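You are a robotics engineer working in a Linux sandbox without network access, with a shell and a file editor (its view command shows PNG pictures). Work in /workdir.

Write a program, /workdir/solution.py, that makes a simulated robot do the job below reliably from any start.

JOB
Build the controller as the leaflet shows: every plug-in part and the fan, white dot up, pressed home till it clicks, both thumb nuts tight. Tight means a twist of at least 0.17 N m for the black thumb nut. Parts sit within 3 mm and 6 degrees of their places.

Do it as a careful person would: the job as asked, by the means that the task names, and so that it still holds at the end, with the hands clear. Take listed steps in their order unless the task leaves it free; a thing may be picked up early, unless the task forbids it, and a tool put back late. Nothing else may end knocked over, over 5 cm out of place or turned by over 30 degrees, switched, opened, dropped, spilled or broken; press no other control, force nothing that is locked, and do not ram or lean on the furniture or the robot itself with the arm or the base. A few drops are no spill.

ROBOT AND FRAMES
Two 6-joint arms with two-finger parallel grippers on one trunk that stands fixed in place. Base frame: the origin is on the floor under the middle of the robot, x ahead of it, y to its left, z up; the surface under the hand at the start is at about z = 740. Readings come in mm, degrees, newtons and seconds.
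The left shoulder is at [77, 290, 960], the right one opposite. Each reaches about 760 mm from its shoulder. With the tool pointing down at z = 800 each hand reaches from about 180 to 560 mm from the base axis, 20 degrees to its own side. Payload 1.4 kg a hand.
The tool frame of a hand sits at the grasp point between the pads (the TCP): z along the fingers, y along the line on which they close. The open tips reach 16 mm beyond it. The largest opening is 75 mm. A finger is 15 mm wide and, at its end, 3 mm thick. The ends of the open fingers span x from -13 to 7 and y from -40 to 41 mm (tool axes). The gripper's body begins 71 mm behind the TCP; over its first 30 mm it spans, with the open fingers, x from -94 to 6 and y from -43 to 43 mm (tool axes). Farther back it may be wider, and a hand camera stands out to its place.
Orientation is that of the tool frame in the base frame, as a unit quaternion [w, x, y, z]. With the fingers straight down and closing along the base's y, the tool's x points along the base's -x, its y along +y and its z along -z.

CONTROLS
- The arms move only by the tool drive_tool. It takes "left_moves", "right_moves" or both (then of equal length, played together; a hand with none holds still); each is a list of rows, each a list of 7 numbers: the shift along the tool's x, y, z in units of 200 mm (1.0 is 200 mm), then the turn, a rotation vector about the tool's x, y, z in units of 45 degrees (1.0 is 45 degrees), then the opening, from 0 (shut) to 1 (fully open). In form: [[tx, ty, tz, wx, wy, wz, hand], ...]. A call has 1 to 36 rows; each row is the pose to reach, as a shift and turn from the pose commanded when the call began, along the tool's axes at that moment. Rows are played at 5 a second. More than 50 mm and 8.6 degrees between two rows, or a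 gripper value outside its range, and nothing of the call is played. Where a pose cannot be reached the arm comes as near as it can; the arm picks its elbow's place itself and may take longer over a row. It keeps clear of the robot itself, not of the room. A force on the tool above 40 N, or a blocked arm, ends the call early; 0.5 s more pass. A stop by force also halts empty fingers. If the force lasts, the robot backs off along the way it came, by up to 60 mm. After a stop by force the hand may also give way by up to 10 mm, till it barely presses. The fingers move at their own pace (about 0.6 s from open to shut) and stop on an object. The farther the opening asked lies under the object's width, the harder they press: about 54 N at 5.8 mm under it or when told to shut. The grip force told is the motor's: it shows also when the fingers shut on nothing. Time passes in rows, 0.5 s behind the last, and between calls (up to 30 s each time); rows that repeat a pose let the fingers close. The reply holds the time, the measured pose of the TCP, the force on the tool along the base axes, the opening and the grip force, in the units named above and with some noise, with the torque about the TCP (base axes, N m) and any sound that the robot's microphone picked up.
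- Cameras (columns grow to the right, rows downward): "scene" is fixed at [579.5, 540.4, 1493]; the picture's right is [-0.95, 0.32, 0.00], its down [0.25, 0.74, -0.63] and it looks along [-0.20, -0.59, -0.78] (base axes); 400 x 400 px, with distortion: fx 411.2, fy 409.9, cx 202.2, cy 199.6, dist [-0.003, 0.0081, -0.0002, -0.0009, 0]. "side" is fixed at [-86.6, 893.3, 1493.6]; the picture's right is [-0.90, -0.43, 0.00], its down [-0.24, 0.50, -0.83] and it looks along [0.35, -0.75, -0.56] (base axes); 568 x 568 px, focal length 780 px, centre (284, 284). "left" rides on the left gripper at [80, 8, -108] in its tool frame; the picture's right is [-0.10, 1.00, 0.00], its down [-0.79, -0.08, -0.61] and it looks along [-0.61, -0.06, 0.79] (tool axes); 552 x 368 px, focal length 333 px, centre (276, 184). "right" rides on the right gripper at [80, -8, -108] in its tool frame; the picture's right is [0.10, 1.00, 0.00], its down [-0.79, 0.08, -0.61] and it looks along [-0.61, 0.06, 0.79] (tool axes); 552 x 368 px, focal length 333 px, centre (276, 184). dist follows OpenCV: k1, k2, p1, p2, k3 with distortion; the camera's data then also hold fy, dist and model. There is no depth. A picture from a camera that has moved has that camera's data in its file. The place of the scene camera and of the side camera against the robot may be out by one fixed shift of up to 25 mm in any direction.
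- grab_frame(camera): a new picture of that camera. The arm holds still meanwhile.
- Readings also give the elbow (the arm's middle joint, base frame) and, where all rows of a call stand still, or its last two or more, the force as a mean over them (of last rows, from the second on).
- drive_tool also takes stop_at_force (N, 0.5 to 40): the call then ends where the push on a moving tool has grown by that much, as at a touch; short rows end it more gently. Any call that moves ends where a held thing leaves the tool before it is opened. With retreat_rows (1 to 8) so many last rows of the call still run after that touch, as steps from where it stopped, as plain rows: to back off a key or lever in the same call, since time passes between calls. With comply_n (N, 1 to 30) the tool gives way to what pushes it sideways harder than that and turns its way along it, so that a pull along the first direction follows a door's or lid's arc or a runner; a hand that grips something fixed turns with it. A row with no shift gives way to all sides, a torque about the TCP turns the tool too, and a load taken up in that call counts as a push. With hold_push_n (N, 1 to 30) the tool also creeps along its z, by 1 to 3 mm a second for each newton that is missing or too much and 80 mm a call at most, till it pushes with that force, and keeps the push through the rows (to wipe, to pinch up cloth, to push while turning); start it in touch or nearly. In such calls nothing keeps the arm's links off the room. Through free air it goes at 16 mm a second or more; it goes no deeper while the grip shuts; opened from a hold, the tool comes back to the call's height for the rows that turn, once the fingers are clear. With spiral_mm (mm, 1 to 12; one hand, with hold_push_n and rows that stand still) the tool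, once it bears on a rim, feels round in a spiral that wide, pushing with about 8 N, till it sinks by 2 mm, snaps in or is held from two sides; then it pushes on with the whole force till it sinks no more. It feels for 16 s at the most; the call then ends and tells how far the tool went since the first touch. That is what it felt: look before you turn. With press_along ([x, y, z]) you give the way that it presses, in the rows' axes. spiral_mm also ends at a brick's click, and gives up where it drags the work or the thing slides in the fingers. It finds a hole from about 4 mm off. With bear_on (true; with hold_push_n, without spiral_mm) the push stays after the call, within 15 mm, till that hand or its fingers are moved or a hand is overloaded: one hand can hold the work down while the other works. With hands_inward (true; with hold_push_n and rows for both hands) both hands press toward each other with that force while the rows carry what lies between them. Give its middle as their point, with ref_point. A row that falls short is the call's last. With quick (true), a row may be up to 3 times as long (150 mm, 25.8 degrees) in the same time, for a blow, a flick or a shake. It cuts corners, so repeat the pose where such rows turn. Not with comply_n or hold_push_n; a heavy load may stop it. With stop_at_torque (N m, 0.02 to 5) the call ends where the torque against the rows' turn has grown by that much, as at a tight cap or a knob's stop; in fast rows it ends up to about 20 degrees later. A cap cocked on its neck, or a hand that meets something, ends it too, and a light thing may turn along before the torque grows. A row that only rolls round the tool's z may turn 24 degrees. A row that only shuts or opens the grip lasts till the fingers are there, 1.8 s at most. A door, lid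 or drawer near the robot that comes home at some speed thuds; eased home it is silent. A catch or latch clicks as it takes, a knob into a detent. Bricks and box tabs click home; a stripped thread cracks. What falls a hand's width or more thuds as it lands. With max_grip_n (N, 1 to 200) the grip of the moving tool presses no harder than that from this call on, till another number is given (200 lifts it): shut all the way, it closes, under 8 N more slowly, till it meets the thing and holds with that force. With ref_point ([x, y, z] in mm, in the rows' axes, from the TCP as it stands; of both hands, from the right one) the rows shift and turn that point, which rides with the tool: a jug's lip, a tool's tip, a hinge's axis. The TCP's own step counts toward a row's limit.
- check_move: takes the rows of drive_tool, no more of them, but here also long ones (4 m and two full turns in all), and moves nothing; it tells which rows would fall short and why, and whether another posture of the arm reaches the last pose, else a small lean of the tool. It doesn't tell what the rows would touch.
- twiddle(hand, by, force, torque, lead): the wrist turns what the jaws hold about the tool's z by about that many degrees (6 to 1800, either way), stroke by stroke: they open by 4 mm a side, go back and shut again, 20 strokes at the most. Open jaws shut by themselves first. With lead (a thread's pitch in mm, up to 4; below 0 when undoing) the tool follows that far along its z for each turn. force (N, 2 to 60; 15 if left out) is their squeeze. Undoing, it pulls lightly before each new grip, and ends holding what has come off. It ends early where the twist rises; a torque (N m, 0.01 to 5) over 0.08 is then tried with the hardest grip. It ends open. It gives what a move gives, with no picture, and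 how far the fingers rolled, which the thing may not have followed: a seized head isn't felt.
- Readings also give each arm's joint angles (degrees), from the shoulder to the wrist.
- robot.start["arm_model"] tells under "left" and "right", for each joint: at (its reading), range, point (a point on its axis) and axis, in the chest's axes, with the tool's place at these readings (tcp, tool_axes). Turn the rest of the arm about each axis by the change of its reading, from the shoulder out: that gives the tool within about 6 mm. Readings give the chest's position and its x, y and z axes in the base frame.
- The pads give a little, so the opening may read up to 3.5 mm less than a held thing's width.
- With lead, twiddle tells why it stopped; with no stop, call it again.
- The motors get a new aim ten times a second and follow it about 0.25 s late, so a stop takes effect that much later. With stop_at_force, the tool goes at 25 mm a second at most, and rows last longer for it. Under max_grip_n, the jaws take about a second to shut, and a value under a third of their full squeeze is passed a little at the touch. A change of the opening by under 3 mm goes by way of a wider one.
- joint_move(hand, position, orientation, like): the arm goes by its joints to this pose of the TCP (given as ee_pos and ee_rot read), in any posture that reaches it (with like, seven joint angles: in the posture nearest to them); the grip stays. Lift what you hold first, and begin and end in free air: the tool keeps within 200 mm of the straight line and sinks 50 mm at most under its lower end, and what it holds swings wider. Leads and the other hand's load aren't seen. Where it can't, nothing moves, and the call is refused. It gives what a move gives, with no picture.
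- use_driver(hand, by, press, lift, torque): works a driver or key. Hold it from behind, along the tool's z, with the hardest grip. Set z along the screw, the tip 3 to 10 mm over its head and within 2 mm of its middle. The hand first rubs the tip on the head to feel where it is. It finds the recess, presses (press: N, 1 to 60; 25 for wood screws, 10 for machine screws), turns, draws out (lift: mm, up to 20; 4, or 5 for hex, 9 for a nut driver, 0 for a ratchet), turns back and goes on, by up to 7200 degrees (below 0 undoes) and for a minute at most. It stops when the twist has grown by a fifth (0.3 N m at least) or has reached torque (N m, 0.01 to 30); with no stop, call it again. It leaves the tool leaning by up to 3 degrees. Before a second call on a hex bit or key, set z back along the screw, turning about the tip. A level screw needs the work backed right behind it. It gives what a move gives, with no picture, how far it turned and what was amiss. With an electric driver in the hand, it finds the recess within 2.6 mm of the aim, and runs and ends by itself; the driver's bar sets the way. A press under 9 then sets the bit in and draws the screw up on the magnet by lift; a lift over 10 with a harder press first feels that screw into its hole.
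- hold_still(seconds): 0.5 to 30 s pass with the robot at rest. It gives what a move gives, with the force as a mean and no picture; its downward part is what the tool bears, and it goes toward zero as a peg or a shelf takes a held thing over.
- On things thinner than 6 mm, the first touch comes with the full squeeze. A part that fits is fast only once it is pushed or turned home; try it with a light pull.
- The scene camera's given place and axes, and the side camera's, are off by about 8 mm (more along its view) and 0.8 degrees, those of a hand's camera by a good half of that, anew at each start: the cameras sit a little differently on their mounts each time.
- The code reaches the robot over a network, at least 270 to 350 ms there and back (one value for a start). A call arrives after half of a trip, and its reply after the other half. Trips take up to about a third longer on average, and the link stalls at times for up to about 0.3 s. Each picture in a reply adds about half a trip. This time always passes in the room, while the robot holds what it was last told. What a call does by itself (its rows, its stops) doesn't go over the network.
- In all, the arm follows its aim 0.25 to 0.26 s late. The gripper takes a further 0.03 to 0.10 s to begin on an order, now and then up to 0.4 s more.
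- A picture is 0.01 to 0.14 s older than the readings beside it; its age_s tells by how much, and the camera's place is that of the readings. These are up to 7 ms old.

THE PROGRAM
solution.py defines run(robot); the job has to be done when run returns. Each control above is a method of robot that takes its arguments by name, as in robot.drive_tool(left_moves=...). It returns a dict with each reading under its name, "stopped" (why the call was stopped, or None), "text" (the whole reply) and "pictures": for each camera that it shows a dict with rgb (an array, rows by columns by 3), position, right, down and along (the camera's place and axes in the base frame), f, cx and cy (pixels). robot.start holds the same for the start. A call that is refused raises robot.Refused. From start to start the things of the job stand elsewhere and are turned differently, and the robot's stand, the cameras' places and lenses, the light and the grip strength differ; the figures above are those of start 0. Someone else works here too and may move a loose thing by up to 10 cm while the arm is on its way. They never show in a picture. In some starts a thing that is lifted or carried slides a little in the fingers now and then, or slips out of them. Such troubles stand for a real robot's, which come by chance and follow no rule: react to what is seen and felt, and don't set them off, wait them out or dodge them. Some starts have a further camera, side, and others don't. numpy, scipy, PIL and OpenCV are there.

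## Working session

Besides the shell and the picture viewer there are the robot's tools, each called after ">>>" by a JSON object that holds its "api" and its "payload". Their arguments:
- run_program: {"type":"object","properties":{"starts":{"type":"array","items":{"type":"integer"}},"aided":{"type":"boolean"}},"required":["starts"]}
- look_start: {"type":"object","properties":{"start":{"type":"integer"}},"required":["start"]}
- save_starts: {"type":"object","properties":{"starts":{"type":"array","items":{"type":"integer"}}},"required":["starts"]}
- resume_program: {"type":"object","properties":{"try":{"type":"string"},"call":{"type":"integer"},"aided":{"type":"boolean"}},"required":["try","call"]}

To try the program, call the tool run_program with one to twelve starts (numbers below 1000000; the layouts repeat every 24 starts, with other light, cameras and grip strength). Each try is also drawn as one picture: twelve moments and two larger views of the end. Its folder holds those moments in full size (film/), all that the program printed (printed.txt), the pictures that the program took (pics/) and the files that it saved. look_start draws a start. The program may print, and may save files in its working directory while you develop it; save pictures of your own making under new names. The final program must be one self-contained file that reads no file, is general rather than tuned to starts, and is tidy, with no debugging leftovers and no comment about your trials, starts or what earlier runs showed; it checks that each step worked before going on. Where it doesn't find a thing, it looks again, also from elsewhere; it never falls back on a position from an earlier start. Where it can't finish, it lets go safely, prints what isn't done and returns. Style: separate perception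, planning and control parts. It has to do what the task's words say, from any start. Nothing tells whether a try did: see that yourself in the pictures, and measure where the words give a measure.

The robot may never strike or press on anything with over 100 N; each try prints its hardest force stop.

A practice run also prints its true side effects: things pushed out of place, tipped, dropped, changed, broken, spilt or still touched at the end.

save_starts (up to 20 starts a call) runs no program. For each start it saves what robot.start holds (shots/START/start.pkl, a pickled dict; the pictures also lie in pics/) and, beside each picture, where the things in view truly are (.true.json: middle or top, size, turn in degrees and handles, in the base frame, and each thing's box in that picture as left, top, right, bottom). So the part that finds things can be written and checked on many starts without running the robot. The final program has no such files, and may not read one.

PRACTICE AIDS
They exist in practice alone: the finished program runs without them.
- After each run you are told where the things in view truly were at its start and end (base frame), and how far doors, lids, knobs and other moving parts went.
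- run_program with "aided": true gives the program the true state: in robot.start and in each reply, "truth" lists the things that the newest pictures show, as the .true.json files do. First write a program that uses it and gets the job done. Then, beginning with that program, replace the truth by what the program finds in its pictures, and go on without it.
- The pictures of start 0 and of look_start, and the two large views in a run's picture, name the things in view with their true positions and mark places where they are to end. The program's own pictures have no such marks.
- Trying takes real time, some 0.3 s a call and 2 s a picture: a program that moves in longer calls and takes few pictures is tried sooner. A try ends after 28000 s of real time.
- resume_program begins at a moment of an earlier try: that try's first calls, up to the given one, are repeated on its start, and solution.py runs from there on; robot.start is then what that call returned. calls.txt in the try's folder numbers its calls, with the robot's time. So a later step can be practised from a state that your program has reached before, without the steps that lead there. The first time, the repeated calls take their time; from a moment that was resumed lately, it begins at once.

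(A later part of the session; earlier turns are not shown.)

```bash
cd /workdir/runs; cut -c1-210 026_start80/log.txt | sed -n 1,140p
```

```text
eye left [ 2.53 -2.31 -9.63 -0.15 -0.    0.04]
eye right [ 1.06 -3.69 -8.93 -0.16  0.01 -0.02]
   look#0 c3 l  
   look#1 c5 l  
   look#2 c7 l  
   look#3 c9 l  
   look#4 c11 l  
   look#5 c13 l  
   look#6 c16 r  
   look#7 c18 r  
   look#8 c20 r  
   look#9 c22 r  
   look#10 c24 r  
   look#11 c26 r  
  enter fan [ 530. -322.  759.] m1.91  [err [  0.1 -11.5  -0.2] y-1 t0/0]
  enter nut [ 530. -379.  756.] m1.85  [err [ -2.4 -10.5   0. ] y0 t0/0]
  enter nut [ 713. -367.  747.] m1.68  [err [ -3.4 -13.4   0. ] y0 t0/0]
  enter processor [628. 138. 758.] m1.84  [err [  8.3 -11.6  -0.2] y-2 t0/0]
  enter driver [397. 123. 758.] m1.69  [err [ 6.9 -7.5 -1.1] y-2 t0/0]
  enter driver [329. -90. 750.] m1.63  [err [ 3.4 -6.1 -0.4] y1 t0/0]
  enter driver [717.  34. 749.] m1.58  [err [  8.8 -13.2  -1.2] y2 t180/180]
  enter fuse [419. 228. 743.] m1.47  [err [ 7.9 -7.1  0.2] y-1 t94/90]
  enter relay [411.  77. 760.] m1.68  [err [ 6.5 -7.7  0. ] y-1 t0/0]
  enter terminal [316.  89. 751.] m1.74  [err [ 6.3 -5.9 -0.2] y-1 t0/0]
  enter terminal [ 340. -165.  751.] m1.64  [err [ 2.  -7.1 -0.2] y-3 t0/0]
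  enter spacer [ 370. -110.  762.] m2.12  [err [ 1.5 -7.   0.2] y0 t0/0]
  enter spacer [ 335. -226.  762.] m1.72  [err [-1.  -6.5  0.2] y0 t0/0]
== board c26 t37 cpu22
   look#12 c28 r bas70/16 boa82/15 dri57 
  pick c28 right final=True w26.0 at[ 607. -126.  784.] lean30 q[20. 63. 56. 33. 99. 16.] grasp[10.   3.6 25.4] open8
   look#13 c30 r boa86 dri69 
   close w25.5
   shut w25.5 off [ 1.6 -0.7  0.9]  [err [  2.9 -10.8  -0.4] y-1 t0/0]
   look#14 c45 r *boa73 nut79  [err [ 3.4 -7.3 -0.5] y-1 t0/0]
    push4 c48 [-1.   3.6 62.2] y-0.1 F[-1  1  8] Tz-0.02 w25.5  
   look#15 c54 r *boa75 nut78  [err [ 2.7 -8.4 -0.2] y-2 t0/0]
    push4 c57 [-1.5  2.7 62.5] y0.8 F[-2 -2  1] Tz0.03 w25.5  
   look#16 c63 r *boa75 nut78  [err [ 2.9 -7.1 -0.1] y-1 t0/1]
    push4 c64 [-0.7  0.9 62.4] y-0.6 F[0 0 5] Tz-0.01 w25.5  
   look#17 c69 r *boa75 nut74  [err [ 2.4 -8.   0.3] y-2 t0/0]
    push4 c72 [ 0.6  2.9 62.2] y-0.2 F[-1  0  6] Tz0.0 w25.5  
   look#18 c79 r *boa75 nut75  [err [ 2.3 -7.  -0.1] y-1 t0/1]
    push4 c82 [-2.8  3.  62.7] y0.8 F[-2 -2  0] Tz-0.03 w25.5  
   look#19 c87 r *boa76 nut75  [err [ 3.3 -8.3  0.3] y-1 t0/0]
    push4 c90 [ 1.3  1.9 62.4] y0.8 F[-1  1  7] Tz-0.08 w25.5  
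   look#20 c97 r *boa76 nut81  [err [ 2.7 -7.1 -0.1] y-2 t0/1]
    push4 c99 [-1.7  5.  63.2] y-0.9 F[-1 -1 -1] Tz-0.03 w25.5  
   look#21 c104 r *boa74 nut74 pro77  [err [ 2.3 -6.9 -0.4] y-1 t1/1]
   look#22 c106 r *boa75 nut76  [err [ 2.3 -7.5 -0.2] y-1 t0/0]
    push4 c109 [-2.1 -2.6 47. ] y-0.4 F[-2 -2  1] Tz0.1 w25.5  
    push4 c110 [-2.7 -2.8 46.1] y-0.4 F[-1 -2  7] Tz0.12 w25.5  
    push4 c111 [-1.2 -2.2 45.7] y-0.7 F[-4 -2  1] Tz0.13 w25.5  
    push4 c112 [-1.3 -2.2 45.8] y-0.8 F[-2 -1  3] Tz0.14 w25.5  
    push4 c113 [-2.5 -2.6 45.2] y-0.5 F[-1 -1  3] Tz0.2 w25.5  
    push4 c114 [-0.5 -1.7 44.9] y-0.9 F[-3 -1  2] Tz0.17 w25.5  
    push4 c115 [ 0.5 -1.6 21.7] y-0.7 F[0 1 0] Tz-0.02 w25.5  
    push4 c116 [ 0.7 -1.3  1.9] y-0.8 F[-2  1  0] Tz-0.04 w25.5  
    push5 c117 [ 1.1 -1.4  1.1] y-0.9 F[-5  1  4] Tz-0.1 w25.5  
   look#23 c121 r boa84 bas63 hol93 pro73 nut74 dri66 
   left at [ 0.2  0.8 -0.1  0.1 -0.  -0.1] True  [err [ 4.5 -9.3 -0.3] y-1 t0/0]
== processor c121 t223 cpu30
   look#24 c124 l hol74 dri76 
   look#25 c126 l hol71 dri73 
   identify processor [629. 139. 758.] -> [630. 138. 758.] merit 1.67 tilt 1
  enter processor [630. 138. 758.] m1.67  [err [ 10.  -11.9  -0.1] y-1 t0/0]
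  pick c126 left final=False w17.6 at[627. 148. 775.] lean41 q[  8.  74.  38.  50.  54. -59.] grasp[-5.7  0.  28.4] open14 to[330. -10. 740.] tilt0
   look#26 c128 l hol80 boa67 bas67 bri66 pro77 dri70 fan97 spa50 
   close w18.4
   shut w18.4 off [-5.4  1.8  1.8]  [err [  9.9 -12.1  -0.1] y-1 t0/0]
   look#27 c138 l *pro54 bas59 boa78 bri59 spa25 spa35 dri78 ter89  [err [ 8.3 -5.7  1.4] y2 t0/3]
    push4 c140 [ -25.9 -166.7  -28. ] y-30.1 F[1 1 4] Tz0.0 w16.9  
== processor c143 t267 cpu37
   look#28 c145 l boa90 bas65 
   look#29 c147 l boa85 bas78 spa63 dri82 ter81 dri93/10 fus67 
   identify processor [328. -13. 749.] -> [327. -14. 749.] merit 1.54 tilt 1
  enter processor [327. -14. 749.] m1.54  [err [ 6.7 -6.9 -0.3] y-1 t0/0]
  pick c147 right final=True w17.6 at[325. -17. 768.] lean15 q[ 48.  36. 107.  22.  86. -12.] grasp[ 3.2  0.  28.6] open8
   look#30 c150 r bas68 boa69 pro61 hol28 ter75 
   close w16.9
   shut w16.9 off [-0.6 -0.  -0.5]  [err [ 6.5 -6.6 -0.1] y-1 t0/0]
   look#31 c163 r *pro59 boa75 bas55 hol34/23 rel69/12 ter69  [err [  5.2 -10.2  -0.2] y-0 t0/0]
   look#32 c167 r *pro60 boa78 bas72 hol34/18 rel68 ter70  [err [  5.3 -10.1   0.7] y-0 t0/0]
    push25 c169 [ 0.2 -1.2 -1.4] y-0.2 F[-1  1  5] Tz0.03 w16.9  5 (right hand): it sank and bears again, or is held from two sides [0.2, 0.3, -5.2] heard: snap
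   look#33 c173 r boa75 bas87 hol36/14 pro56 rel67 ter69 
   left at [ 0.3 -0.7 -0.3 -0.8 -0.7 -0.6] True  [err [ 5.5 -9.3 -0.4] y-1 t1/0]
== driver c173 t316 cpu41
   look#34 c176 l boa94 bas84 hol41/28 rel91 fus64 
   look#35 c178 l boa91 bas79 rel82 ter83 
   identify driver [392. 125. 758.] -> [390. 124. 758.] merit 1.83 tilt 0
  enter driver [390. 123. 758.] m1.83  [err [ 9.  -7.5 -0.9] y-2 t0/0]
  pick c178 left final=True w18.3 at[388. 125. 777.] lean10 q[ 28.  35. 106.  31.  90.  -0.] grasp[-2.7  0.  28.9] open8
   look#36 c180 l bas92 boa93 hol35/23 dri89 ter77 spa34 fus59 
   close w16.9
   shut w16.9 off [-0.  -0.3 -0.9]  [err [ 9.2 -7.4 -0.7] y-2 t0/0]
   look#37 c192 l *dri63 bas83 boa85/18 dri80  [err [ 6.3 -8.7 -1.3] y-1 t0/0]
   look#38 c195 l *dri65 bas87 boa85 dri79  [err [ 6.4 -8.3 -1.3] y-1 t0/0]
    push25 c198 [-0.2 -0.5 -3.2] y0.1 F[0 0 4] Tz-0.02 w16.9  5 (left hand): it sank and bears again, or is held from two sides [-0.1, 0.0, -5.1] heard: snap
   look#39 c202 l boa91 bas85 dri89 dri71 
   left at [ 0.3  0.1 -0.9  0.  -0.   0.4] True  [err [ 6.  -8.2 -1.1] y-1 t0/0]
== driver c202 t366 cpu45
   look#40 c204 l boa81 bas77 spa48 spa37/10 ter79 
   look#41 c206 l spa58 spa34 ter85 
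   identify driver [331. -90. 750.] -> [328. -88. 751.] merit 1.33 tilt 1
  enter driver [327. -88. 750.] m1.33  [err [ 1.2 -3.6 -0.4] y0 t0/0]
  pick c206 right final=True w13.7 at[327. -89. 769.] lean5 q[ 43.  34. 111.  31.  85. -45.] grasp[ 0.   1.5 28.7] open8
   look#42 c209 r boa87 bas82 spa61 dri72 
   close w12.9
   shut w12.9 off [ 0.4  0.1 -0.4]  [err [ 5.  -6.3 -0.5] y-1 t0/0]
   look#43 c219 r *dri68 bas79 boa88 hol23 rel65  [err [ 4.5 -8.6 -0.4] y-1 t0/2]
    push25 c222 [-0.8 -1.3 -0.3] y-0.5 F[-2 -1  2] Tz-0.02 w12.9  5 (right hand): it sank and bears again, or is held from two sides [-1.0, -0.6, -5.5] heard: snap
   look#44 c226 r bas76 boa90/13 hol20/10 dri97 rel62 
   left at [ 0.   0.2 -0.4 -0.1  0.  -0.6] True  [err [ 5.6 -7.9 -0.7] y-1 t0/0]
== driver c226 t415 cpu49
   look#45 c229 l  
   look#46 c231 l nut83 
   identify driver [716.  33. 749.] -> [717.  32. 750.] merit 1.57 tilt 179
  enter driver [717.  32. 749.] m1.57  [err [  9.  -15.1  -0.6] y0 t178/180]
  pick c231 left final=False w16.0 at[705.  40. 766.] lean54 q[19. 80. 39. 10. 92. 41.] grasp[  9.9   0.  -10.1] open16 to[330. -60. 759.] tilt180
   look#47 c233 l dri78 
   close w0.0
PRINT Trying again: the fingers missed the driver.
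== driver c243 t453 cpu61
   look#48 c245 l  
   look#49 c247 l nut87 
   identify driver [717.  32. 749.] -> [723.  26. 750.] merit 1.71 tilt 100
  enter driver [723.  26. 750.] m1.71  [err [ 10.1 -16.7  -1.3] y2 t99/100]
PRINT Trying again: there is no way to take the driver.
== driver c248 t461 cpu63
   look#50 c250 l  
   look#51 c252 l  
   identify driver [723.  26. 750.] -> [722.  26. 751.] merit 1.58 tilt 99
  enter driver [722.  26. 751.] m1.58  [err [  9.2 -17.2  -0.3] y1 t100/100]
PRINT Trying again: there is no way to take the driver.
== driver c253 t469 cpu66
   look#52 c255 l  
   look#53 c257 l nut35 
   identify driver [722.  26. 751.] -> [722.  26. 750.] merit 0.00 tilt 0
  SEARCH driver
   look#54 c259 l fan30 nut69 
   look#55 c261 l hol49/11 
```

```bash
cd /workdir/runs; for s in 76 79 81; do echo "#### $s"; awk '/^== fan/{p=1} p' 026_start$s/log.txt | cut -c1-230 | head -50; done
```

```text
#### 76
== fan c583 t1282 cpu104
   look#103 c585 r boa79 bas86 
   look#104 c587 r boa60 bas84 
   identify fan [ 296. -221.  749.] -> [ 296. -221.  748.] merit 1.98 tilt 1
  enter fan [ 296. -221.  749.] m1.98  [err [10.4 -1.3 -0.5] y0 t0/0]
  pick c587 right final=True w39.6 at[ 295. -222.  766.] lean5 q[ 19.  21. 135.  21.  89.  -9.] grasp[-1.5  0.  26. ] open8
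   look#105 c589 r fan95 
   close w39.0
   shut w39.0 off [ 0.7  0.2 -0.3]  [err [10.4 -1.2 -0.7] y0 t0/0]
   look#106 c597 r *fan82 bas99 bri62 boa90 hol97  [err [10.1 -0.8 -1.4] y-0 t1/0]
    push25 c600 [1.3 1.5 2.2] y-0.2 F[-2 -1  7] Tz-0.01 w39.0  [0.1, 0.5, -0.4]
   look#107 c606 r *fan81 bas98 bri58 boa91 hol95  [err [ 9.8 -0.7 -0.4] y-0 t0/1]
    push25 c609 [-6.1 -2.6  2.8] y-0.2 F[ 2  2 10] Tz0.02 w39.0  [1.6, -6.3, 0.3]
   look#108 c615 r *fan82 bas96 bri59 boa85 hol90  [err [10.3 -0.5 -0.8] y0 t0/1]
    push25 c618 [0.2 2.6 0.6] y0.4 F[0 0 7] Tz-0.01 w39.0  [-0.9, 2.8, -1.3]
    push30 c619 [-2.3  4.5 -4.9] y0.4 F[ 2  2 30] Tz-0.11 w39.0  
PRINT Trying again: the fan did not click home.
   look#109 c626 r *fan86  [err [ 8.9 -0.7 -1.8] y-0 t0/1]
    push4 c628 [-148.1  130.7  -77.7] y28.4 F[-1  0  6] Tz0.01 w39.0  
== fan c631 t1399 cpu109
   look#110 c633 r boa81 bas84 
   look#111 c635 r boa66 bas82 
   identify fan [ 296. -222.  749.] -> [ 299. -223.  748.] merit 1.93 tilt 0
  enter fan [ 299. -223.  749.] m1.93  [err [ 9.8 -1.4 -0.5] y0 t0/0]
  pick c635 right final=True w39.6 at[ 298. -224.  766.] lean5 q[ 19.  21. 135.  21.  89.  -9.] grasp[-1.5  0.  26. ] open8
   look#112 c637 r fan95 
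   close w39.0
   shut w39.0 off [-0.5  0.3 -0.4]  [err [ 9.8 -1.4 -0.6] y-0 t0/0]
   look#113 c647 r *fan81 bri75 boa75 bas0 hol94  [err [ 9.8 -1.4 -0.4] y-0 t0/1]
   look#114 c650 r *fan80 bri77 boa75 bas0 hol95  [err [ 9.5 -0.9 -0.9] y-0 t0/1]
    push25 c653 [-0.1 -0.3 -0.1] y-0.0 F[4 4 5] Tz-0.01 w39.0  5 (right hand): it sank and bears again, or is held from two sides [-0.5, -0.3, -1.0] heard: snap
   look#115 c657 r bri82 boa76 bas0 hol96 fan89 
   left at [-0.9 -0.3  0.8  0.3  0.5  0.2] True  [err [ 8.7 -1.   1.3] y-0 t0/0]
PRINT The controller is built.
END c658 t1440 cpu113
#### 79
== fan c700 t1396 cpu118
   look#106 c703 r bas80 
   look#107 c705 r bas76 boa60 
   identify fan [ 352. -163.  750.] -> [ 352. -163.  750.] merit 1.89 tilt 1
  enter fan [ 352. -163.  750.] m1.89  [err [11.1  5.6 -0.3] y3 t0/0]
  pick c705 right final=True w39.6 at[ 348. -160.  767.] lean15 q[ 26.  27. 123.  27. 104.  60.] grasp[-4.8  0.  27.1] open8
   look#108 c707 r bas91 boa84/10 fan91 
   close w38.9
   shut w38.9 off [ 0.5  0.  -0.6]  [err [11.4  5.1 -0.1] y2 t0/0]
   look#109 c717 r *fan69 bri37 boa85 bas0 hol91/9  [err [ 7.4  8.2 -0.1] y1 t1/1]
   look#110 c720 r *fan75 bri49 boa72 bas0 hol91  [err [ 7.   8.3 -0.3] y2 t1/1]
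    push25 c723 [0.8 2.3 3.6] y-0.5 F[ 2  0 10] Tz0.07 w38.9  [-0.6, 0.4, 0.0]
   look#111 c729 r *fan70 bri41 boa51 bas92 hol86/20  [err [7.1 7.5 0.3] y2 t0/1]
    push25 c732 [-1.   1.3  3.3] y-0.3 F[ 0  3 10] Tz-0.06 w38.9  [-0.4, -0.6, -0.2]
   look#112 c738 r *fan75 bri49 boa74 bas0 hol90  [err [ 7.5  8.3 -0.6] y2 t0/1]
    push25 c740 [-5.3 -3.7  4.5] y-0.1 F[1 3 8] Tz0.0 w38.9  [3.3, -2.9, 0.8]
PRINT Trying again: the fan did not click home.
   look#113 c747 r *fan80 bas90 boa80  [err [11.2  5.  -0. ] y1 t0/1]
    push4 c749 [-147.8  126.8  -75.2] y-40.7 F[-1  0  6] Tz0.02 w38.9  
== fan c752 t1523 cpu125
   look#114 c754 r bas89 
   look#115 c756 r  
   identify fan [ 352. -165.  749.] -> [ 352. -165.  750.] merit 1.86 tilt 1
  enter fan [ 352. -165.  750.] m1.86  [err [10.8  5.4 -0.2] y2 t0/0]
  pick c756 right final=True w39.6 at[ 349. -162.  768.] lean20 q[ 28.  26. 126.  24. 109.  62.] grasp[-3.9  0.  28.2] open8
   look#116 c758 r bas91 boa81 fan92 
   close w38.9
   shut w38.9 off [ 0.3  0.2 -0.3]  [err [11.4  4.3 -0.1] y2 t0/0]
   look#117 c767 r *fan73 bas96 boa85 bri67 hol42/10  [err [ 5.  11.8 -0.5] y2 t1/1]
   look#118 c772 r *fan77 bas96 boa86 bri60 hol39/14  [err [ 5.8 11.3 -0. ] y2 t1/0]
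    push25 c775 [0.9 2.4 3.5] y-0.8 F[-1 -2  6] Tz0.04 w38.9  [-0.6, 0.4, 0.2]
   look#119 c780 r *fan80 bas89/9 boa90 bri58 hol39  [err [ 6.3 10.3 -0.8] y2 t0/1]
   look#120 c782 r *fan80 bas95 boa94 bri61 hol39  [err [ 5.5  9.9 -1.1] y2 t1/1]
    push25 c785 [ 1.8 -0.  -1.2] y-0.1 F[3 2 4] Tz0.07 w38.9  5 (right hand): it sank and bears again, or is held from two sides [1.9, 1.7, -5.0] heard: snap
   look#121 c789 r bri78 bas96 boa93 hol44 fan82 
   left at [-0.9 -0.1  0.7  0.6  0.1  0.7] True  [err [5.8 8.4 1.2] y3 t1/0]
PRINT The controller is built.
END c790 t1600 cpu130
#### 81
== fan c709 t1483 cpu120
   look#119 c711 r  
   look#120 c713 r  
   identify fan [ 453. -215.  758.] -> [ 454. -214.  760.] merit 1.90 tilt 0
  enter fan [ 453. -214.  759.] m1.90  [err [ -1.6 -11.6  -0. ] y-1 t0/0]
  pick c713 right final=True w39.6 at[ 452. -213.  775.] lean5 q[12. 43. 93. 39. 95. 54.] grasp[-1.5  0.  26. ] open8
   look#121 c715 r fan91 
   close w38.8
   shut w38.8 off [-0.2 -0.8  0.3]  [err [ -1.8 -11.9  -0. ] y-2 t0/0]
   look#122 c726 r *fan68 bas97 boa79 bri34 hol84/16  [err [  5.2 -10.9   1.7] y-1 t1/1]
    push25 c729 [-1.4 -1.2  3.9] y-0.4 F[-1 -1  6] Tz0.03 w38.8  [-0.3, 0.1, -0.4]
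   look#123 c734 r *fan69 bas97 boa79 bri42 hol82/14  [err [  5.1 -11.8   1.4] y-1 t0/1]
    push25 c737 [-2.7 -1.3  3.3] y0.3 F[ 1  0 11] Tz0.02 w38.8  [0.9, -1.1, -1.1]
   look#124 c741 r *fan70 bas96 boa83 bri48 hol85  [err [  4.9 -11.6   1.1] y-2 t1/1]
    push25 c744 [-3.9 -3.   4.1] y-0.3 F[-2  3  8] Tz0.03 w38.8  [1.4, -0.7, -0.8]
PRINT Trying again: the fan did not click home.
   look#125 c750 r *fan85  [err [ -2.4 -12.8  -0.1] y-1 t0/1]
    push4 c752 [-195.2  -71.2  -68.5] y39.1 F[-2 -1  2] Tz-0.01 w38.8  
== fan c755 t1601 cpu125
   look#126 c757 r  
   look#127 c759 r  
   identify fan [ 453. -213.  759.] -> [ 453. -211.  760.] merit 1.91 tilt 0
  enter fan [ 452. -211.  759.] m1.91  [err [ -2.7 -11.8  -0. ] y-1 t0/0]
  pick c759 right final=True w39.6 at[ 451. -210.  775.] lean5 q[12. 43. 93. 39. 95. 55.] grasp[-1.5  0.  26. ] open8
   look#128 c761 r fan91 
   close w38.8
   shut w38.8 off [ 0.6 -1.4  0.1]  [err [ -2.7 -12.   -0. ] y-2 t0/0]
   look#129 c772 r *fan71 bri53 boa54 bas0 hol92  [err [ 5.1 -9.3 -0.4] y-2 t1/0]
   look#130 c774 r *fan76 bri57 boa69 bas0 hol93  [err [ 4.8 -9.1 -0.9] y-2 t1/0]
   look#131 c777 r *fan80 bri69 boa56 bas0 hol90  [err [ 4.8 -9.5  0.1] y-2 t1/1]
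    push25 c780 [ 1.8 -0.   2.6] y0.6 F[ 1  0 10] Tz-0.04 w38.8  [0.0, -0.3, -0.5]
   look#132 c786 r *fan75 boa76 bas0 bri70 hol93  [err [ 5.2 -9.3  0.1] y-2 t2/1]
    push25 c789 [-0.7 -1.  -0.3] y-0.2 F[2 3 5] Tz-0.04 w38.8  5 (right hand): it sank and bears again, or is held from two sides [0.0, -0.5, -0.9] heard: snap
   look#133 c793 r bri78 boa60 bas0 fan79 hol94 
   left at [-0.6 -0.3  0.5  0.   0.1  0.1] True  [err [ 4.4 -9.8  1. ] y-2 t2/2]
PRINT The controller is built.
END c794 t1672 cpu129
```

```bash
cd /workdir/dev; cat u4.py; cat r1.py; cat lib.py | head -40; cat src/40_edges.py | sed -n 1,240p
```

```text
from r1 import *
rows=[]
for run in sorted(glob.glob('/workdir/runs/02[246]_start*')):
    L=open(run+'/log.txt').read().splitlines();P=pics(os.path.basename(run));starts=[i for i,l in enumerate(L) if l.startswith('== ')]+[len(L)]
    for a,b in zip(starts,starts[1:]):
        kind=L[a].split()[1]
        if kind not in ('nut','spacer') or not any('final=True' in l for l in L[a:b]): continue
        looks=[int(re.search(r'look#(\d+)',l).group(1)) for l in L[a:b] if 'look#' in l and '*' in l]
        hs=np.array([[float(v) for v in re.search(r'\[([^\]]*)\]',l).group(1).split()] for l in L[a:b] if l.strip().startswith('push4')])
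        if not looks or not len(hs): continue
        rim=60.7 if kind=='spacer' else 13.2
        top=hs[np.abs(hs[:,2]-rim)<3.6][:,2] if len(hs) else []
        E=[]
        for k in looks[:5]:
            r=P[k];th={n:T for n,T,h,bb in r['things']};n,T=[(n,T) for n,T,h,bb in r['things'] if h][0]
            def true(n,near):
                c=[x for x in r['truth'] if n in x['name'].replace('fan bridge','bridge')]
                return min(c,key=lambda x:np.linalg.norm(np.array(x['centre'])-near)) if c else None
            x=true(n,T[:3,3]);tb=true('base',T[:3,3])
            if not x or not tb or T[2,3]<800: continue
            e=apply(T,KINDS[n].shape.middle)-x['centre'];B=flat(0,0,0,tb['yaw']);B[:3,3]=tb['centre']-B[:3,:3]@KINDS['base'].shape.middle
            post=min(POSTS,key=lambda p:np.linalg.norm(apply(th['base'],[*p,0])[:2]-T[:2,3]));tp=apply(B,[*post,70])
            u=unit(T[:3,3]-r['camera'][:3,3]);f=unit(u*[1,1,0]);s=np.cross(UP,f)
            ds=[]
            for m,pts in (('base',[[*post,70]]),('board',[[*post,59.2]]),('bridge',[[92,0,11.7],[-92,0,11.7]])):
                q=min(apply(th[m],pts),key=lambda q:np.linalg.norm(q[:2]-T[:2,3]));d=e-(q-tp);ds.append([d@f,d@s,d[2]])
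            E.append(np.r_[np.ravel(ds),u@f/-u[2]])
        if E: rows.append((run[-2:],kind,np.mean(E,0),top[0]-rim if len(top) else np.nan,len(top)))
pickle.dump(rows,open('u4.pkl','wb'))
for kind in ('spacer','nut'):
    A=np.array([np.r_[r[2],r[3]] for r in rows if r[1]==kind]);A=A[np.abs(A[:,:3]).max(1)<8]
    print(kind,len(A),'mean',A[:,:10].mean(0).round(1),'sd',A[:,:9].std(0).round(1))
    print('  mean of landmarks sd',(A[:,:9].reshape(-1,3,3)[:,:3 if kind=='nut' else 2].mean(1)).std(0).round(2))
    print('  corr fwd~z',np.corrcoef(A[:,0],A[:,2])[0,1].round(2),np.polyfit(A[:,2],A[:,0],1).round(2))
for r in rows:
    if r[4]>=2: print(r[0],r[1],r[2].round(1),'dz',round(r[3],1),r[4])
from lib import *
import os
def pics(run): return pickle.load(open(f'/workdir/runs/{run}/pics.pkl','rb'))
def pic_of(r):
    d=dict(r['data']);d['rgb']=cv2.imdecode(d['rgb'],cv2.IMREAD_UNCHANGED);p=Picture(d);p.hand,p.opening,p.joints,p.camera=r['hand'],r['opening'],r['joints'],r['camera'];return p
def rel(run,looks):
    P=pics(run)
    for k in looks:
        r=P[k];th={n:T for n,T,h,b in r['things']};load=[(n,T) for n,T,h,b in r['things'] if h]
        if not load: continue
        n,T=load[0];goals=[th[s.parent]@s.seat for s in LEAFLET if s.kind.name==n];G=min(goals,key=lambda G:np.linalg.norm(G[:2,3]-T[:2,3]))
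        x=min((twist(inv(G@s)@T) for s in KINDS[n].symmetries),key=lambda x:np.linalg.norm(x[3:]))
        tool=r['camera']@inv(r['eye']);print(k,n,x.round(1),'q',r['joints'].round(),'grip',twist(inv(T)@tool)[:3].round(1),'lean %.0f'%angle_between(tool[:3,2],-UP),'board',twist(th['board']).round(1)[[2,3,4]],'base',twist(th['base']).round(1)[[2,3,4]])
def overlay(r,k=None,bb=None,s=2,only=None):
    p=pic_of(r);im=cv2.resize((255*(p.rgb/255)**.75).astype(np.uint8),None,fx=s,fy=s,interpolation=cv2.INTER_CUBIC)
    for n,T,h,b in r['things']:
        if only is not None and not(n in only or h and 'load' in only): continue
        X=inv(r['camera'])@T
        if X[2,3]<40: continue
        o=Outline(p,KINDS[n].shape,X,spacing=3)
        if len(o.points):
            for u in o.locate(X)[1]: cv2.circle(im,tuple(int(v) for v in ((u+.5)*s-.5)*16),12,(255,255,0) if h else (255,0,0),-1,cv2.LINE_AA,4)
    if bb is not None: im=im[int(bb[1]*s):int(bb[3]*s),int(bb[0]*s):int(bb[2]*s)]
    return im
def show(ims,cols,labels=None):
    if os.path.exists('/workdir/pics/m.png'): os.remove('/workdir/pics/m.png')
    sheet(ims,cols,labels=labels)
if __name__=='__main__':
    rel('022_start52',[26,27,28,29,30,45,46,47,48,49,50,55,56,57])
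    P=pics('022_start52');show([overlay(P[k],s=1.4) for k in (46,49,56,57)],2)
import glob,sys,pickle,time
for _f in sorted(glob.glob('/workdir/dev/src/*.py')): exec(compile(open(_f).read(),_f,'exec'))
from sheet import sheet
from scipy.optimize import least_squares
np.set_printoptions(precision=2,suppress=True,linewidth=170)
def camT(p):
    R=np.array([p['right'],p['down'],p['along']]).T;u,_,v=np.linalg.svd(R)
    return pose(u@v,p['position'])
def zoom(pic,outs,Xs,s=3,pad=12,bb=None,gamma=.7,size=None):
    ats=[o.locate(X)[1] for o,X in zip(outs,Xs)]
    if bb is None:
        al=np.vstack(ats);lo=np.maximum(al.min(0)-pad,0).astype(int);hi=np.minimum(al.max(0)+pad,[551,367]).astype(int)
    else: lo,hi=np.array(bb[:2]).astype(int).clip(0),np.array(bb[2:]).astype(int)
    im=(255*(pic.rgb[lo[1]:hi[1],lo[0]:hi[0]].clip(0,255)/255)**gamma).astype(np.uint8)
    if size: s=min(size[0]/im.shape[1],size[1]/im.shape[0])
    im=cv2.resize(im,None,fx=s,fy=s,interpolation=cv2.INTER_CUBIC)
    for o,X,at in zip(outs,Xs,ats):
        e=np.abs(o.misfit(X)[0]) if hasattr(o,'found') else np.zeros(len(at));t=o.trust if hasattr(o,'found') else np.ones(len(at))
        for p,ee,tt in zip(at,e,t):
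            cv2.circle(im,tuple(int(v) for v in ((p-lo+.5)*s-.5)*16),16,(255,255,0) if ee<.6 and tt>.1 else (255,0,0),-1,cv2.LINE_AA,4)
    return im
DATA=[26,30,32,33,34,36,42,43,45,46]
def data(s): return pickle.load(open(f'/workdir/runs/019_start{s}/data.pkl','rb'))
def crop(rec,P,mm=40,size=110):
    p=Picture(rec['data']);c=apply(inv(rec['camera']),P);u=p.project(c);r=mm*p.f/c[2]
    M=np.array([[2*r/size,0,u[0]-r],[0,2*r/size,u[1]-r]]);return cv2.warpAffine(rec['data']['rgb'],M,(size,size),flags=cv2.INTER_CUBIC|cv2.WARP_INVERSE_MAP)
def load(s):
    """pictures of a data set as the program would have them, with a fresh world"""
    D=data(s);W=World();P=[]
    for h in HANDS: W.arms[h].eye=D['arms'][h][1]
    for r in D['recs']:
        p=Picture(r['data']);p.hand,p.opening,p.tag,p.truth,p.good_camera=r['hand'],r['opening'],r['tag'],r['truth'],r['camera']
        p.joints=joints_for(p.hand,p.camera@inv(camera_mount(p.hand)));P.append(p)
    return D,W,P
exec(open('/workdir/dev/aid.py').read())
def setup(s):
    D,W,P=load(s);W,cf=pickle.load(open(f'/tmp/setup{s}.pkl','rb'))
    for t in W.things: t.kind=KINDS[t.kind.name];t.shape=t.kind.shape
    W.fixtures=[(TRUNK,np.eye(4))]
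    for p,(c,f) in zip(P,cf): p.camera,p.free=c,f
# ======================================================================================================================
# Perception: fitting shapes to the edges in pictures
# ======================================================================================================================

HUES = {GREEN: (-0.65, 1, -0.35), YELLOW: (0.6, 0.4, -1), ORANGE: (1, -0.3, -0.7), RED: (1, -0.6, -0.4),
        PURPLE: (0.45, -1, 0.55), BLUE: (-0.6, -0.4, 1)}
LIGHTNESS = {BLACK: 0, HOLE: 0, GREY: 1, OTHER: 2, WHITE: 3}


def contrast_table():
    """For the stuffs inside and outside of an edge: the colour direction in which the inside exceeds the outside.

    A row of zeros stands for an edge of unknown sign."""
    table = np.zeros((MIRROR + 1, MIRROR + 1, 3))
    for inside, outside in itertools.permutations(range(MIRROR), 2):
        if inside in HUES or outside in HUES:
            table[inside, outside] = unit(np.subtract(HUES.get(inside, (0, 0, 0)), HUES.get(outside, (0, 0, 0))))
        elif inside in LIGHTNESS and outside in LIGHTNESS:
            table[inside, outside] = np.sign(LIGHTNESS[inside] - LIGHTNESS[outside]) / 3
    return table


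CONTRAST = contrast_table()


def sample(image, pixels):
    pixels = np.asarray(pixels, np.float32)
    grid = pixels.reshape(len(pixels), -1, 2)
    found = cv2.remap(image, grid[..., 0], grid[..., 1], cv2.INTER_LINEAR, borderMode=cv2.BORDER_REPLICATE)
    return found.reshape(pixels.shape[:-1] + image.shape[2:])


class Picture:
    """One picture of a hand's camera. `free` is 1 where it shows the room and not the hand."""

    def __init__(self, data):
        self.rgb = np.asarray(data['rgb'], np.float32)
        self.smooth = cv2.GaussianBlur(self.rgb, (0, 0), 0.6)
        self.f = float(data['f'])
        self.centre = np.array([data['cx'], data['cy']]) - 0.5
        self.height, self.width = self.rgb.shape[:2]
        self.free = np.ones((self.height, self.width), np.float32)
        u, _, v = np.linalg.svd(np.array([data['right'], data['down'], data['along']], float).T)
        self.camera = pose(u @ v, data['position'])
        self.likenesses = {}

    def fill(self, mask, corners, value):
        """Paints a convex solid whose corners are given in the camera's frame."""
        if corners[:, 2].max() > 20:
            hull = cv2.convexHull(np.round(np.clip(self.project(corners), -4000, 4000) * 8).astype(np.int32))
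            cv2.fillConvexPoly(mask, hull, value, shift=3)

    def silhouette(self, shape, X, grow=0):
        mask = np.zeros((self.height, self.width), np.uint8)
        for solid in shape.solids:
            self.fill(mask, apply(X, solid.corners), 1)
        return cv2.dilate(mask, np.ones((2 * grow + 1,) * 2, np.uint8)) > 0

    def cover(self, shape, X, grow=2):
        self.free[self.silhouette(shape, X, grow)] = 0

    def project(self, points):
        points = np.asarray(points)
        return points[..., :2] / np.maximum(points[..., 2:], 1.0) * self.f + self.centre

    def rays(self, pixels):
        pixels = np.asarray(pixels, float)
        return np.concatenate([(pixels - self.centre) / self.f, np.ones(pixels.shape[:-1] + (1,))], -1)

    def shows(self, pixels, border=2):
        pixels = np.asarray(pixels)
        inside = (pixels > border).all(-1) & (pixels < [self.width - 1 - border, self.height - 1 - border]).all(-1)
        return inside & (sample(self.free, pixels) > 0.99) if len(pixels) else inside


class Outline:
    """Points on those edges of a shape that a picture should show if the shape is at X in the camera's frame.

    `others` are (shape, pose in the camera's frame) of things that may hide it or lie behind it."""

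    def __init__(self, picture, shape, X, others=(), spacing=3.0, creases=False, margin=1.6):
        self.picture = picture
        eye = inv(X)[:3, 3]
        facing = shape.planes[:, :3] @ eye > shape.planes[:, 3]
        a, b, f, g = shape.edges.T
        crease = facing[f] & facing[g] & ((shape.planes[f, :3] * shape.planes[g, :3]).sum(1) < 0.3) & creases
        corners = apply(X, shape.corners)
        pixels = picture.project(corners)
        chosen = np.flatnonzero(((facing[f] != facing[g]) | crease) & (corners[a, 2] > 30) & (corners[b, 2] > 30))
        lengths = np.minimum(np.linalg.norm(pixels[a[chosen]] - pixels[b[chosen]], axis=1), 900)
        counts = np.diff(np.round(np.r_[0, np.cumsum(lengths)] / spacing)).astype(int)
        edge = np.repeat(chosen, counts)
        share = (np.arange(len(edge)) - np.repeat(np.cumsum(counts) - counts, counts) + 0.5) / np.repeat(counts, counts)
        points = shape.corners[a[edge]] + share[:, None] * (shape.corners[b[edge]] - shape.corners[a[edge]])
        at = picture.project(apply(X, points))
        seen = picture.shows(at)
        edge, share, points, at = edge[seen], share[seen], points[seen], at[seen]
        normal = unit(pixels[b[edge]] - pixels[a[edge]])[:, ::-1] * [1, -1]
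        depth = apply(X, points)[:, 2]
        owner = shape.edge_owner[edge]

        def hit(offset):
            rays = picture.rays(at + offset * normal)
            solid, reach = shape.cast(eye, rays @ X[:3, :3])
            stuff = shape.stuff[solid]
            for other, Y in others:
                solid_2, reach_2 = other.cast(inv(Y)[:3, 3], rays @ Y[:3, :3])
                nearer = reach_2 < reach
                solid, stuff = np.where(nearer, -2, solid), np.where(nearer, other.stuff[solid_2], stuff)
                reach = np.minimum(reach, reach_2)
            return solid, stuff, reach

        (solid_m, stuff_m, reach_m), (solid_p, stuff_p, reach_p) = hit(-0.1), hit(0.1)
        own_m = (solid_m == owner) & (np.abs(reach_m - depth) < 1.5)
        own_p = (solid_p == owner) & (np.abs(reach_p - depth) < 1.5)
        good = np.where(crease[edge], own_m & own_p, (own_m | own_p) & (stuff_m != stuff_p))
        good &= (hit(-margin)[1] == stuff_m) & (hit(margin)[1] == stuff_p)
        good &= (stuff_m != MIRROR) & (stuff_p != MIRROR)
        flip = own_p & ~own_m
        self.edge, self.share, self.points = edge[good], share[good], points[good]
        self.along = unit(shape.corners[b[edge]] - shape.corners[a[edge]])[good] * np.where(flip, -1, 1)[good, None]
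        self.inside, self.outside = np.where(flip, stuff_p, stuff_m)[good], np.where(flip, stuff_m, stuff_p)[good]

    def locate(self, X):
        """The points in the camera's frame, their pixels, and the outward normals in the picture."""
        points = apply(X, self.points)
        at = self.picture.project(points)
        ahead = self.picture.project(points + self.along @ X[:3, :3].T)
        return points, at, unit(ahead - at)[:, ::-1] * [1, -1]

    def response(self, drop):
        """How well each point's fall of colour across its edge (points along the first axis) suits the stuffs there."""
        direction = CONTRAST[self.inside, self.outside][:, None]
        return np.where(direction.any(2), (drop * direction).sum(2), np.linalg.norm(drop, axis=2) / np.sqrt(3))

    def slide(self, X, prior):
        """The pose, within the prior, that shifts the outline as a whole best onto edges."""
        _, at, normal = self.locate(X)
        middle = self.points.mean(0)
        ray = apply(X, middle)
        J = np.c_[np.eye(2), -ray[:2] / ray[2]] * (self.picture.f / ray[2]) @ X[:3, :3] @ np.c_[np.eye(3), -skew(middle) * RAD]
        doubt = J @ prior @ J.T + np.eye(2) * 0.1
        steps = np.arange(-32, 33) * 1.5
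        shifts = np.stack(np.meshgrid(steps, steps), -1).reshape(-1, 2)
        distance = (shifts @ np.linalg.inv(doubt) * shifts).sum(1)
        shifts, distance = shifts[distance < 12], distance[distance < 12]
        pixels, across = at[:, None] + shifts, 1.5 * normal[:, None]
        drop = sample(self.picture.smooth, pixels - across) - sample(self.picture.smooth, pixels + across)
        score = (np.clip(self.response(drop), -5, 25) * self.picture.shows(pixels)).mean(0) * (1 - 0.02 * distance)
        return X @ untwist(prior @ J.T @ np.linalg.solve(doubt, shifts[score.argmax()]))

    def search(self, X, reach):
        """Looks for each point's edge within `reach` pixels; keeps where it was found and how far it is to be trusted."""
        _, at, normal = self.locate(X)
        if not len(at):
            self.found, self.normal, self.trust = at, normal, np.zeros(0)
            return
        steps = np.arange(-reach - 1.5, reach + 1.51, 0.5)
        line = at[:, None] + steps[None, :, None] * normal[:, None]
        side = (normal[:, ::-1] * [1, -1])[:, None] * 0.8
        profile = (sample(self.picture.smooth, line - side) + sample(self.picture.smooth, line + side)) / 2
        response = self.response(profile[:, :-4] - profile[:, 4:])
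        middle, offsets = response[:, 1:-1], steps[3:-3]
        peaks = (middle >= response[:, :-2]) & (middle > response[:, 2:]) & self.picture.shows(line[:, 3:-3])
        strength = np.where(peaks, np.maximum(middle, 0), 0)
        k = (np.sqrt(strength) * np.exp(-0.5 * (offsets / reach) ** 2)).argmax(1)
        rows = np.arange(len(k))
        before, peak, after = response[rows, k], response[rows, k + 1], response[rows, k + 2]
        fine = np.clip(0.25 * (before - after) / np.minimum(before - 2 * peak + after, -1e-6), -0.5, 0.5)
        self.found, self.normal = at + (offsets[k] + fine)[:, None] * normal, normal
        self.trust = np.clip((strength[rows, k] - 3) / 12, 0, 1)

    def misfit(self, X):
        """Each point's distance from its edge in pixels, and its change with a twist of the shape in its own frame."""
        points = apply(X, self.points)
        error = ((self.picture.project(points) - self.found) * self.normal).sum(1)
        pull = np.c_[self.normal, -(self.normal * points[:, :2]).sum(1) / points[:, 2]] * (self.picture.f / points[:, 2:])
        pull = pull @ X[:3, :3]
        return error, np.c_[pull, np.cross(self.points, pull) * RAD]

    def equations(self, X, scale):
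        """Robust normal equations for that twist. They allow that blur moves all edges a little inward or outward."""
        error, J = self.misfit(X)
        J = np.c_[J, np.ones(len(J)), -error]
        weight = self.trust / (1 + (error / scale) ** 2) ** 2 / max(scale, 1.0) ** 2
        N = (J * weight[:, None]).T @ J
        N = N - np.outer(N[6], N[6]) / (N[6, 6] + 1 / 0.3 ** 2)
        return N[:6, :6], N[:6, 7]

    def support(self, X, tolerance=0.8):
        """The share of the points that lie on an edge."""
        if not len(self.points):
            return 0.0
        return float(np.mean(np.minimum(3 * self.trust, 1) * np.exp(-0.5 * (self.misfit(X)[0] / tolerance) ** 2)))


class Fit:
    """Refines the pose X of a shape in the camera's frame. `prior` is the covariance of X's twist in its own frame.

    It sets out from the `guess`, or else from where the outline as a whole fits best. It keeps the pose, its `twist` from X,
    the `information` that the picture gives about it, and the outline's `support`."""

    def __init__(self, picture, shape, X, prior, others=(), guess=None):
        start, stiffness, X = X, np.linalg.inv(prior), X if guess is None else guess
        spacing = 3.5 if shape.radius > 60 else 2.0
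        self.information, self.support = np.zeros((6, 6)), 0.0
        outline = Outline(picture, shape, X, others, 2 * spacing)
        if len(outline.points) > 5:
            X = outline.slide(X, prior) if guess is None else X
            turning = np.sqrt(np.trace(prior[3:, 3:])) * RAD * shape.radius * picture.f / max(X[2, 3], 80)
            for reach in [r for r in (12, 8, 5) if r < 2 + 1.5 * turning] + [3, 2, 2]:
                outline = Outline(picture, shape, X, others, spacing)
                outline.search(X, reach)
                for scale in (reach, reach / 2, reach / 3):
                    self.information, pull = outline.equations(X, scale)
                    X = X @ untwist(np.linalg.solve(self.information + stiffness, pull - stiffness @ twist(inv(start) @ X)))
            self.support = outline.support(X)
        self.pose, self.twist, self.outline = X, twist(inv(start) @ X), outline
        self.surprise = self.twist @ stiffness @ self.twist
        self.seen = len(outline.points) * spacing

    def good(self, support=0.5):
        return self.seen > 30 and self.support > support and self.surprise < 40


def locate_camera(picture, hand, opening):
    """The camera's pose in the tool frame, from the outline of the open fingers in its own picture."""
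    fingers, nominal = Shape(finger_solids(opening, sections=FINGER[:3])), inv(camera_mount(hand))
    picture.free[int(0.64 * picture.height):] = 0
    outline = Outline(picture, fingers, nominal, spacing=4, margin=0.5)
    points, _, normal = outline.locate(nominal)
    shifts = np.array(list(itertools.product(np.arange(-13, 13.1), np.arange(-10.5, 10.6, 0.7), np.arange(-13, 13.1))))
    pixels = picture.project(points + (shifts @ nominal[:3, :3].T)[:, None])
    grey = np.log(cv2.GaussianBlur(picture.rgb.mean(2), (0, 0), 1) + 20)
    rise = np.clip(sample(grey, pixels + 2 * normal) - sample(grey, pixels - 2 * normal), -0.1, 0.35)
    best = shifts[(rise * np.where(outline.points[:, 2] > 5, 2, 1)).sum(1).argmax()]
    fit = Fit(picture, fingers, nominal @ shift(*best), spread(3, 3, 3, 0.2, 0.2, 0.2), guess=nominal @ shift(*best))
    return inv(fit.pose), fit.support
```

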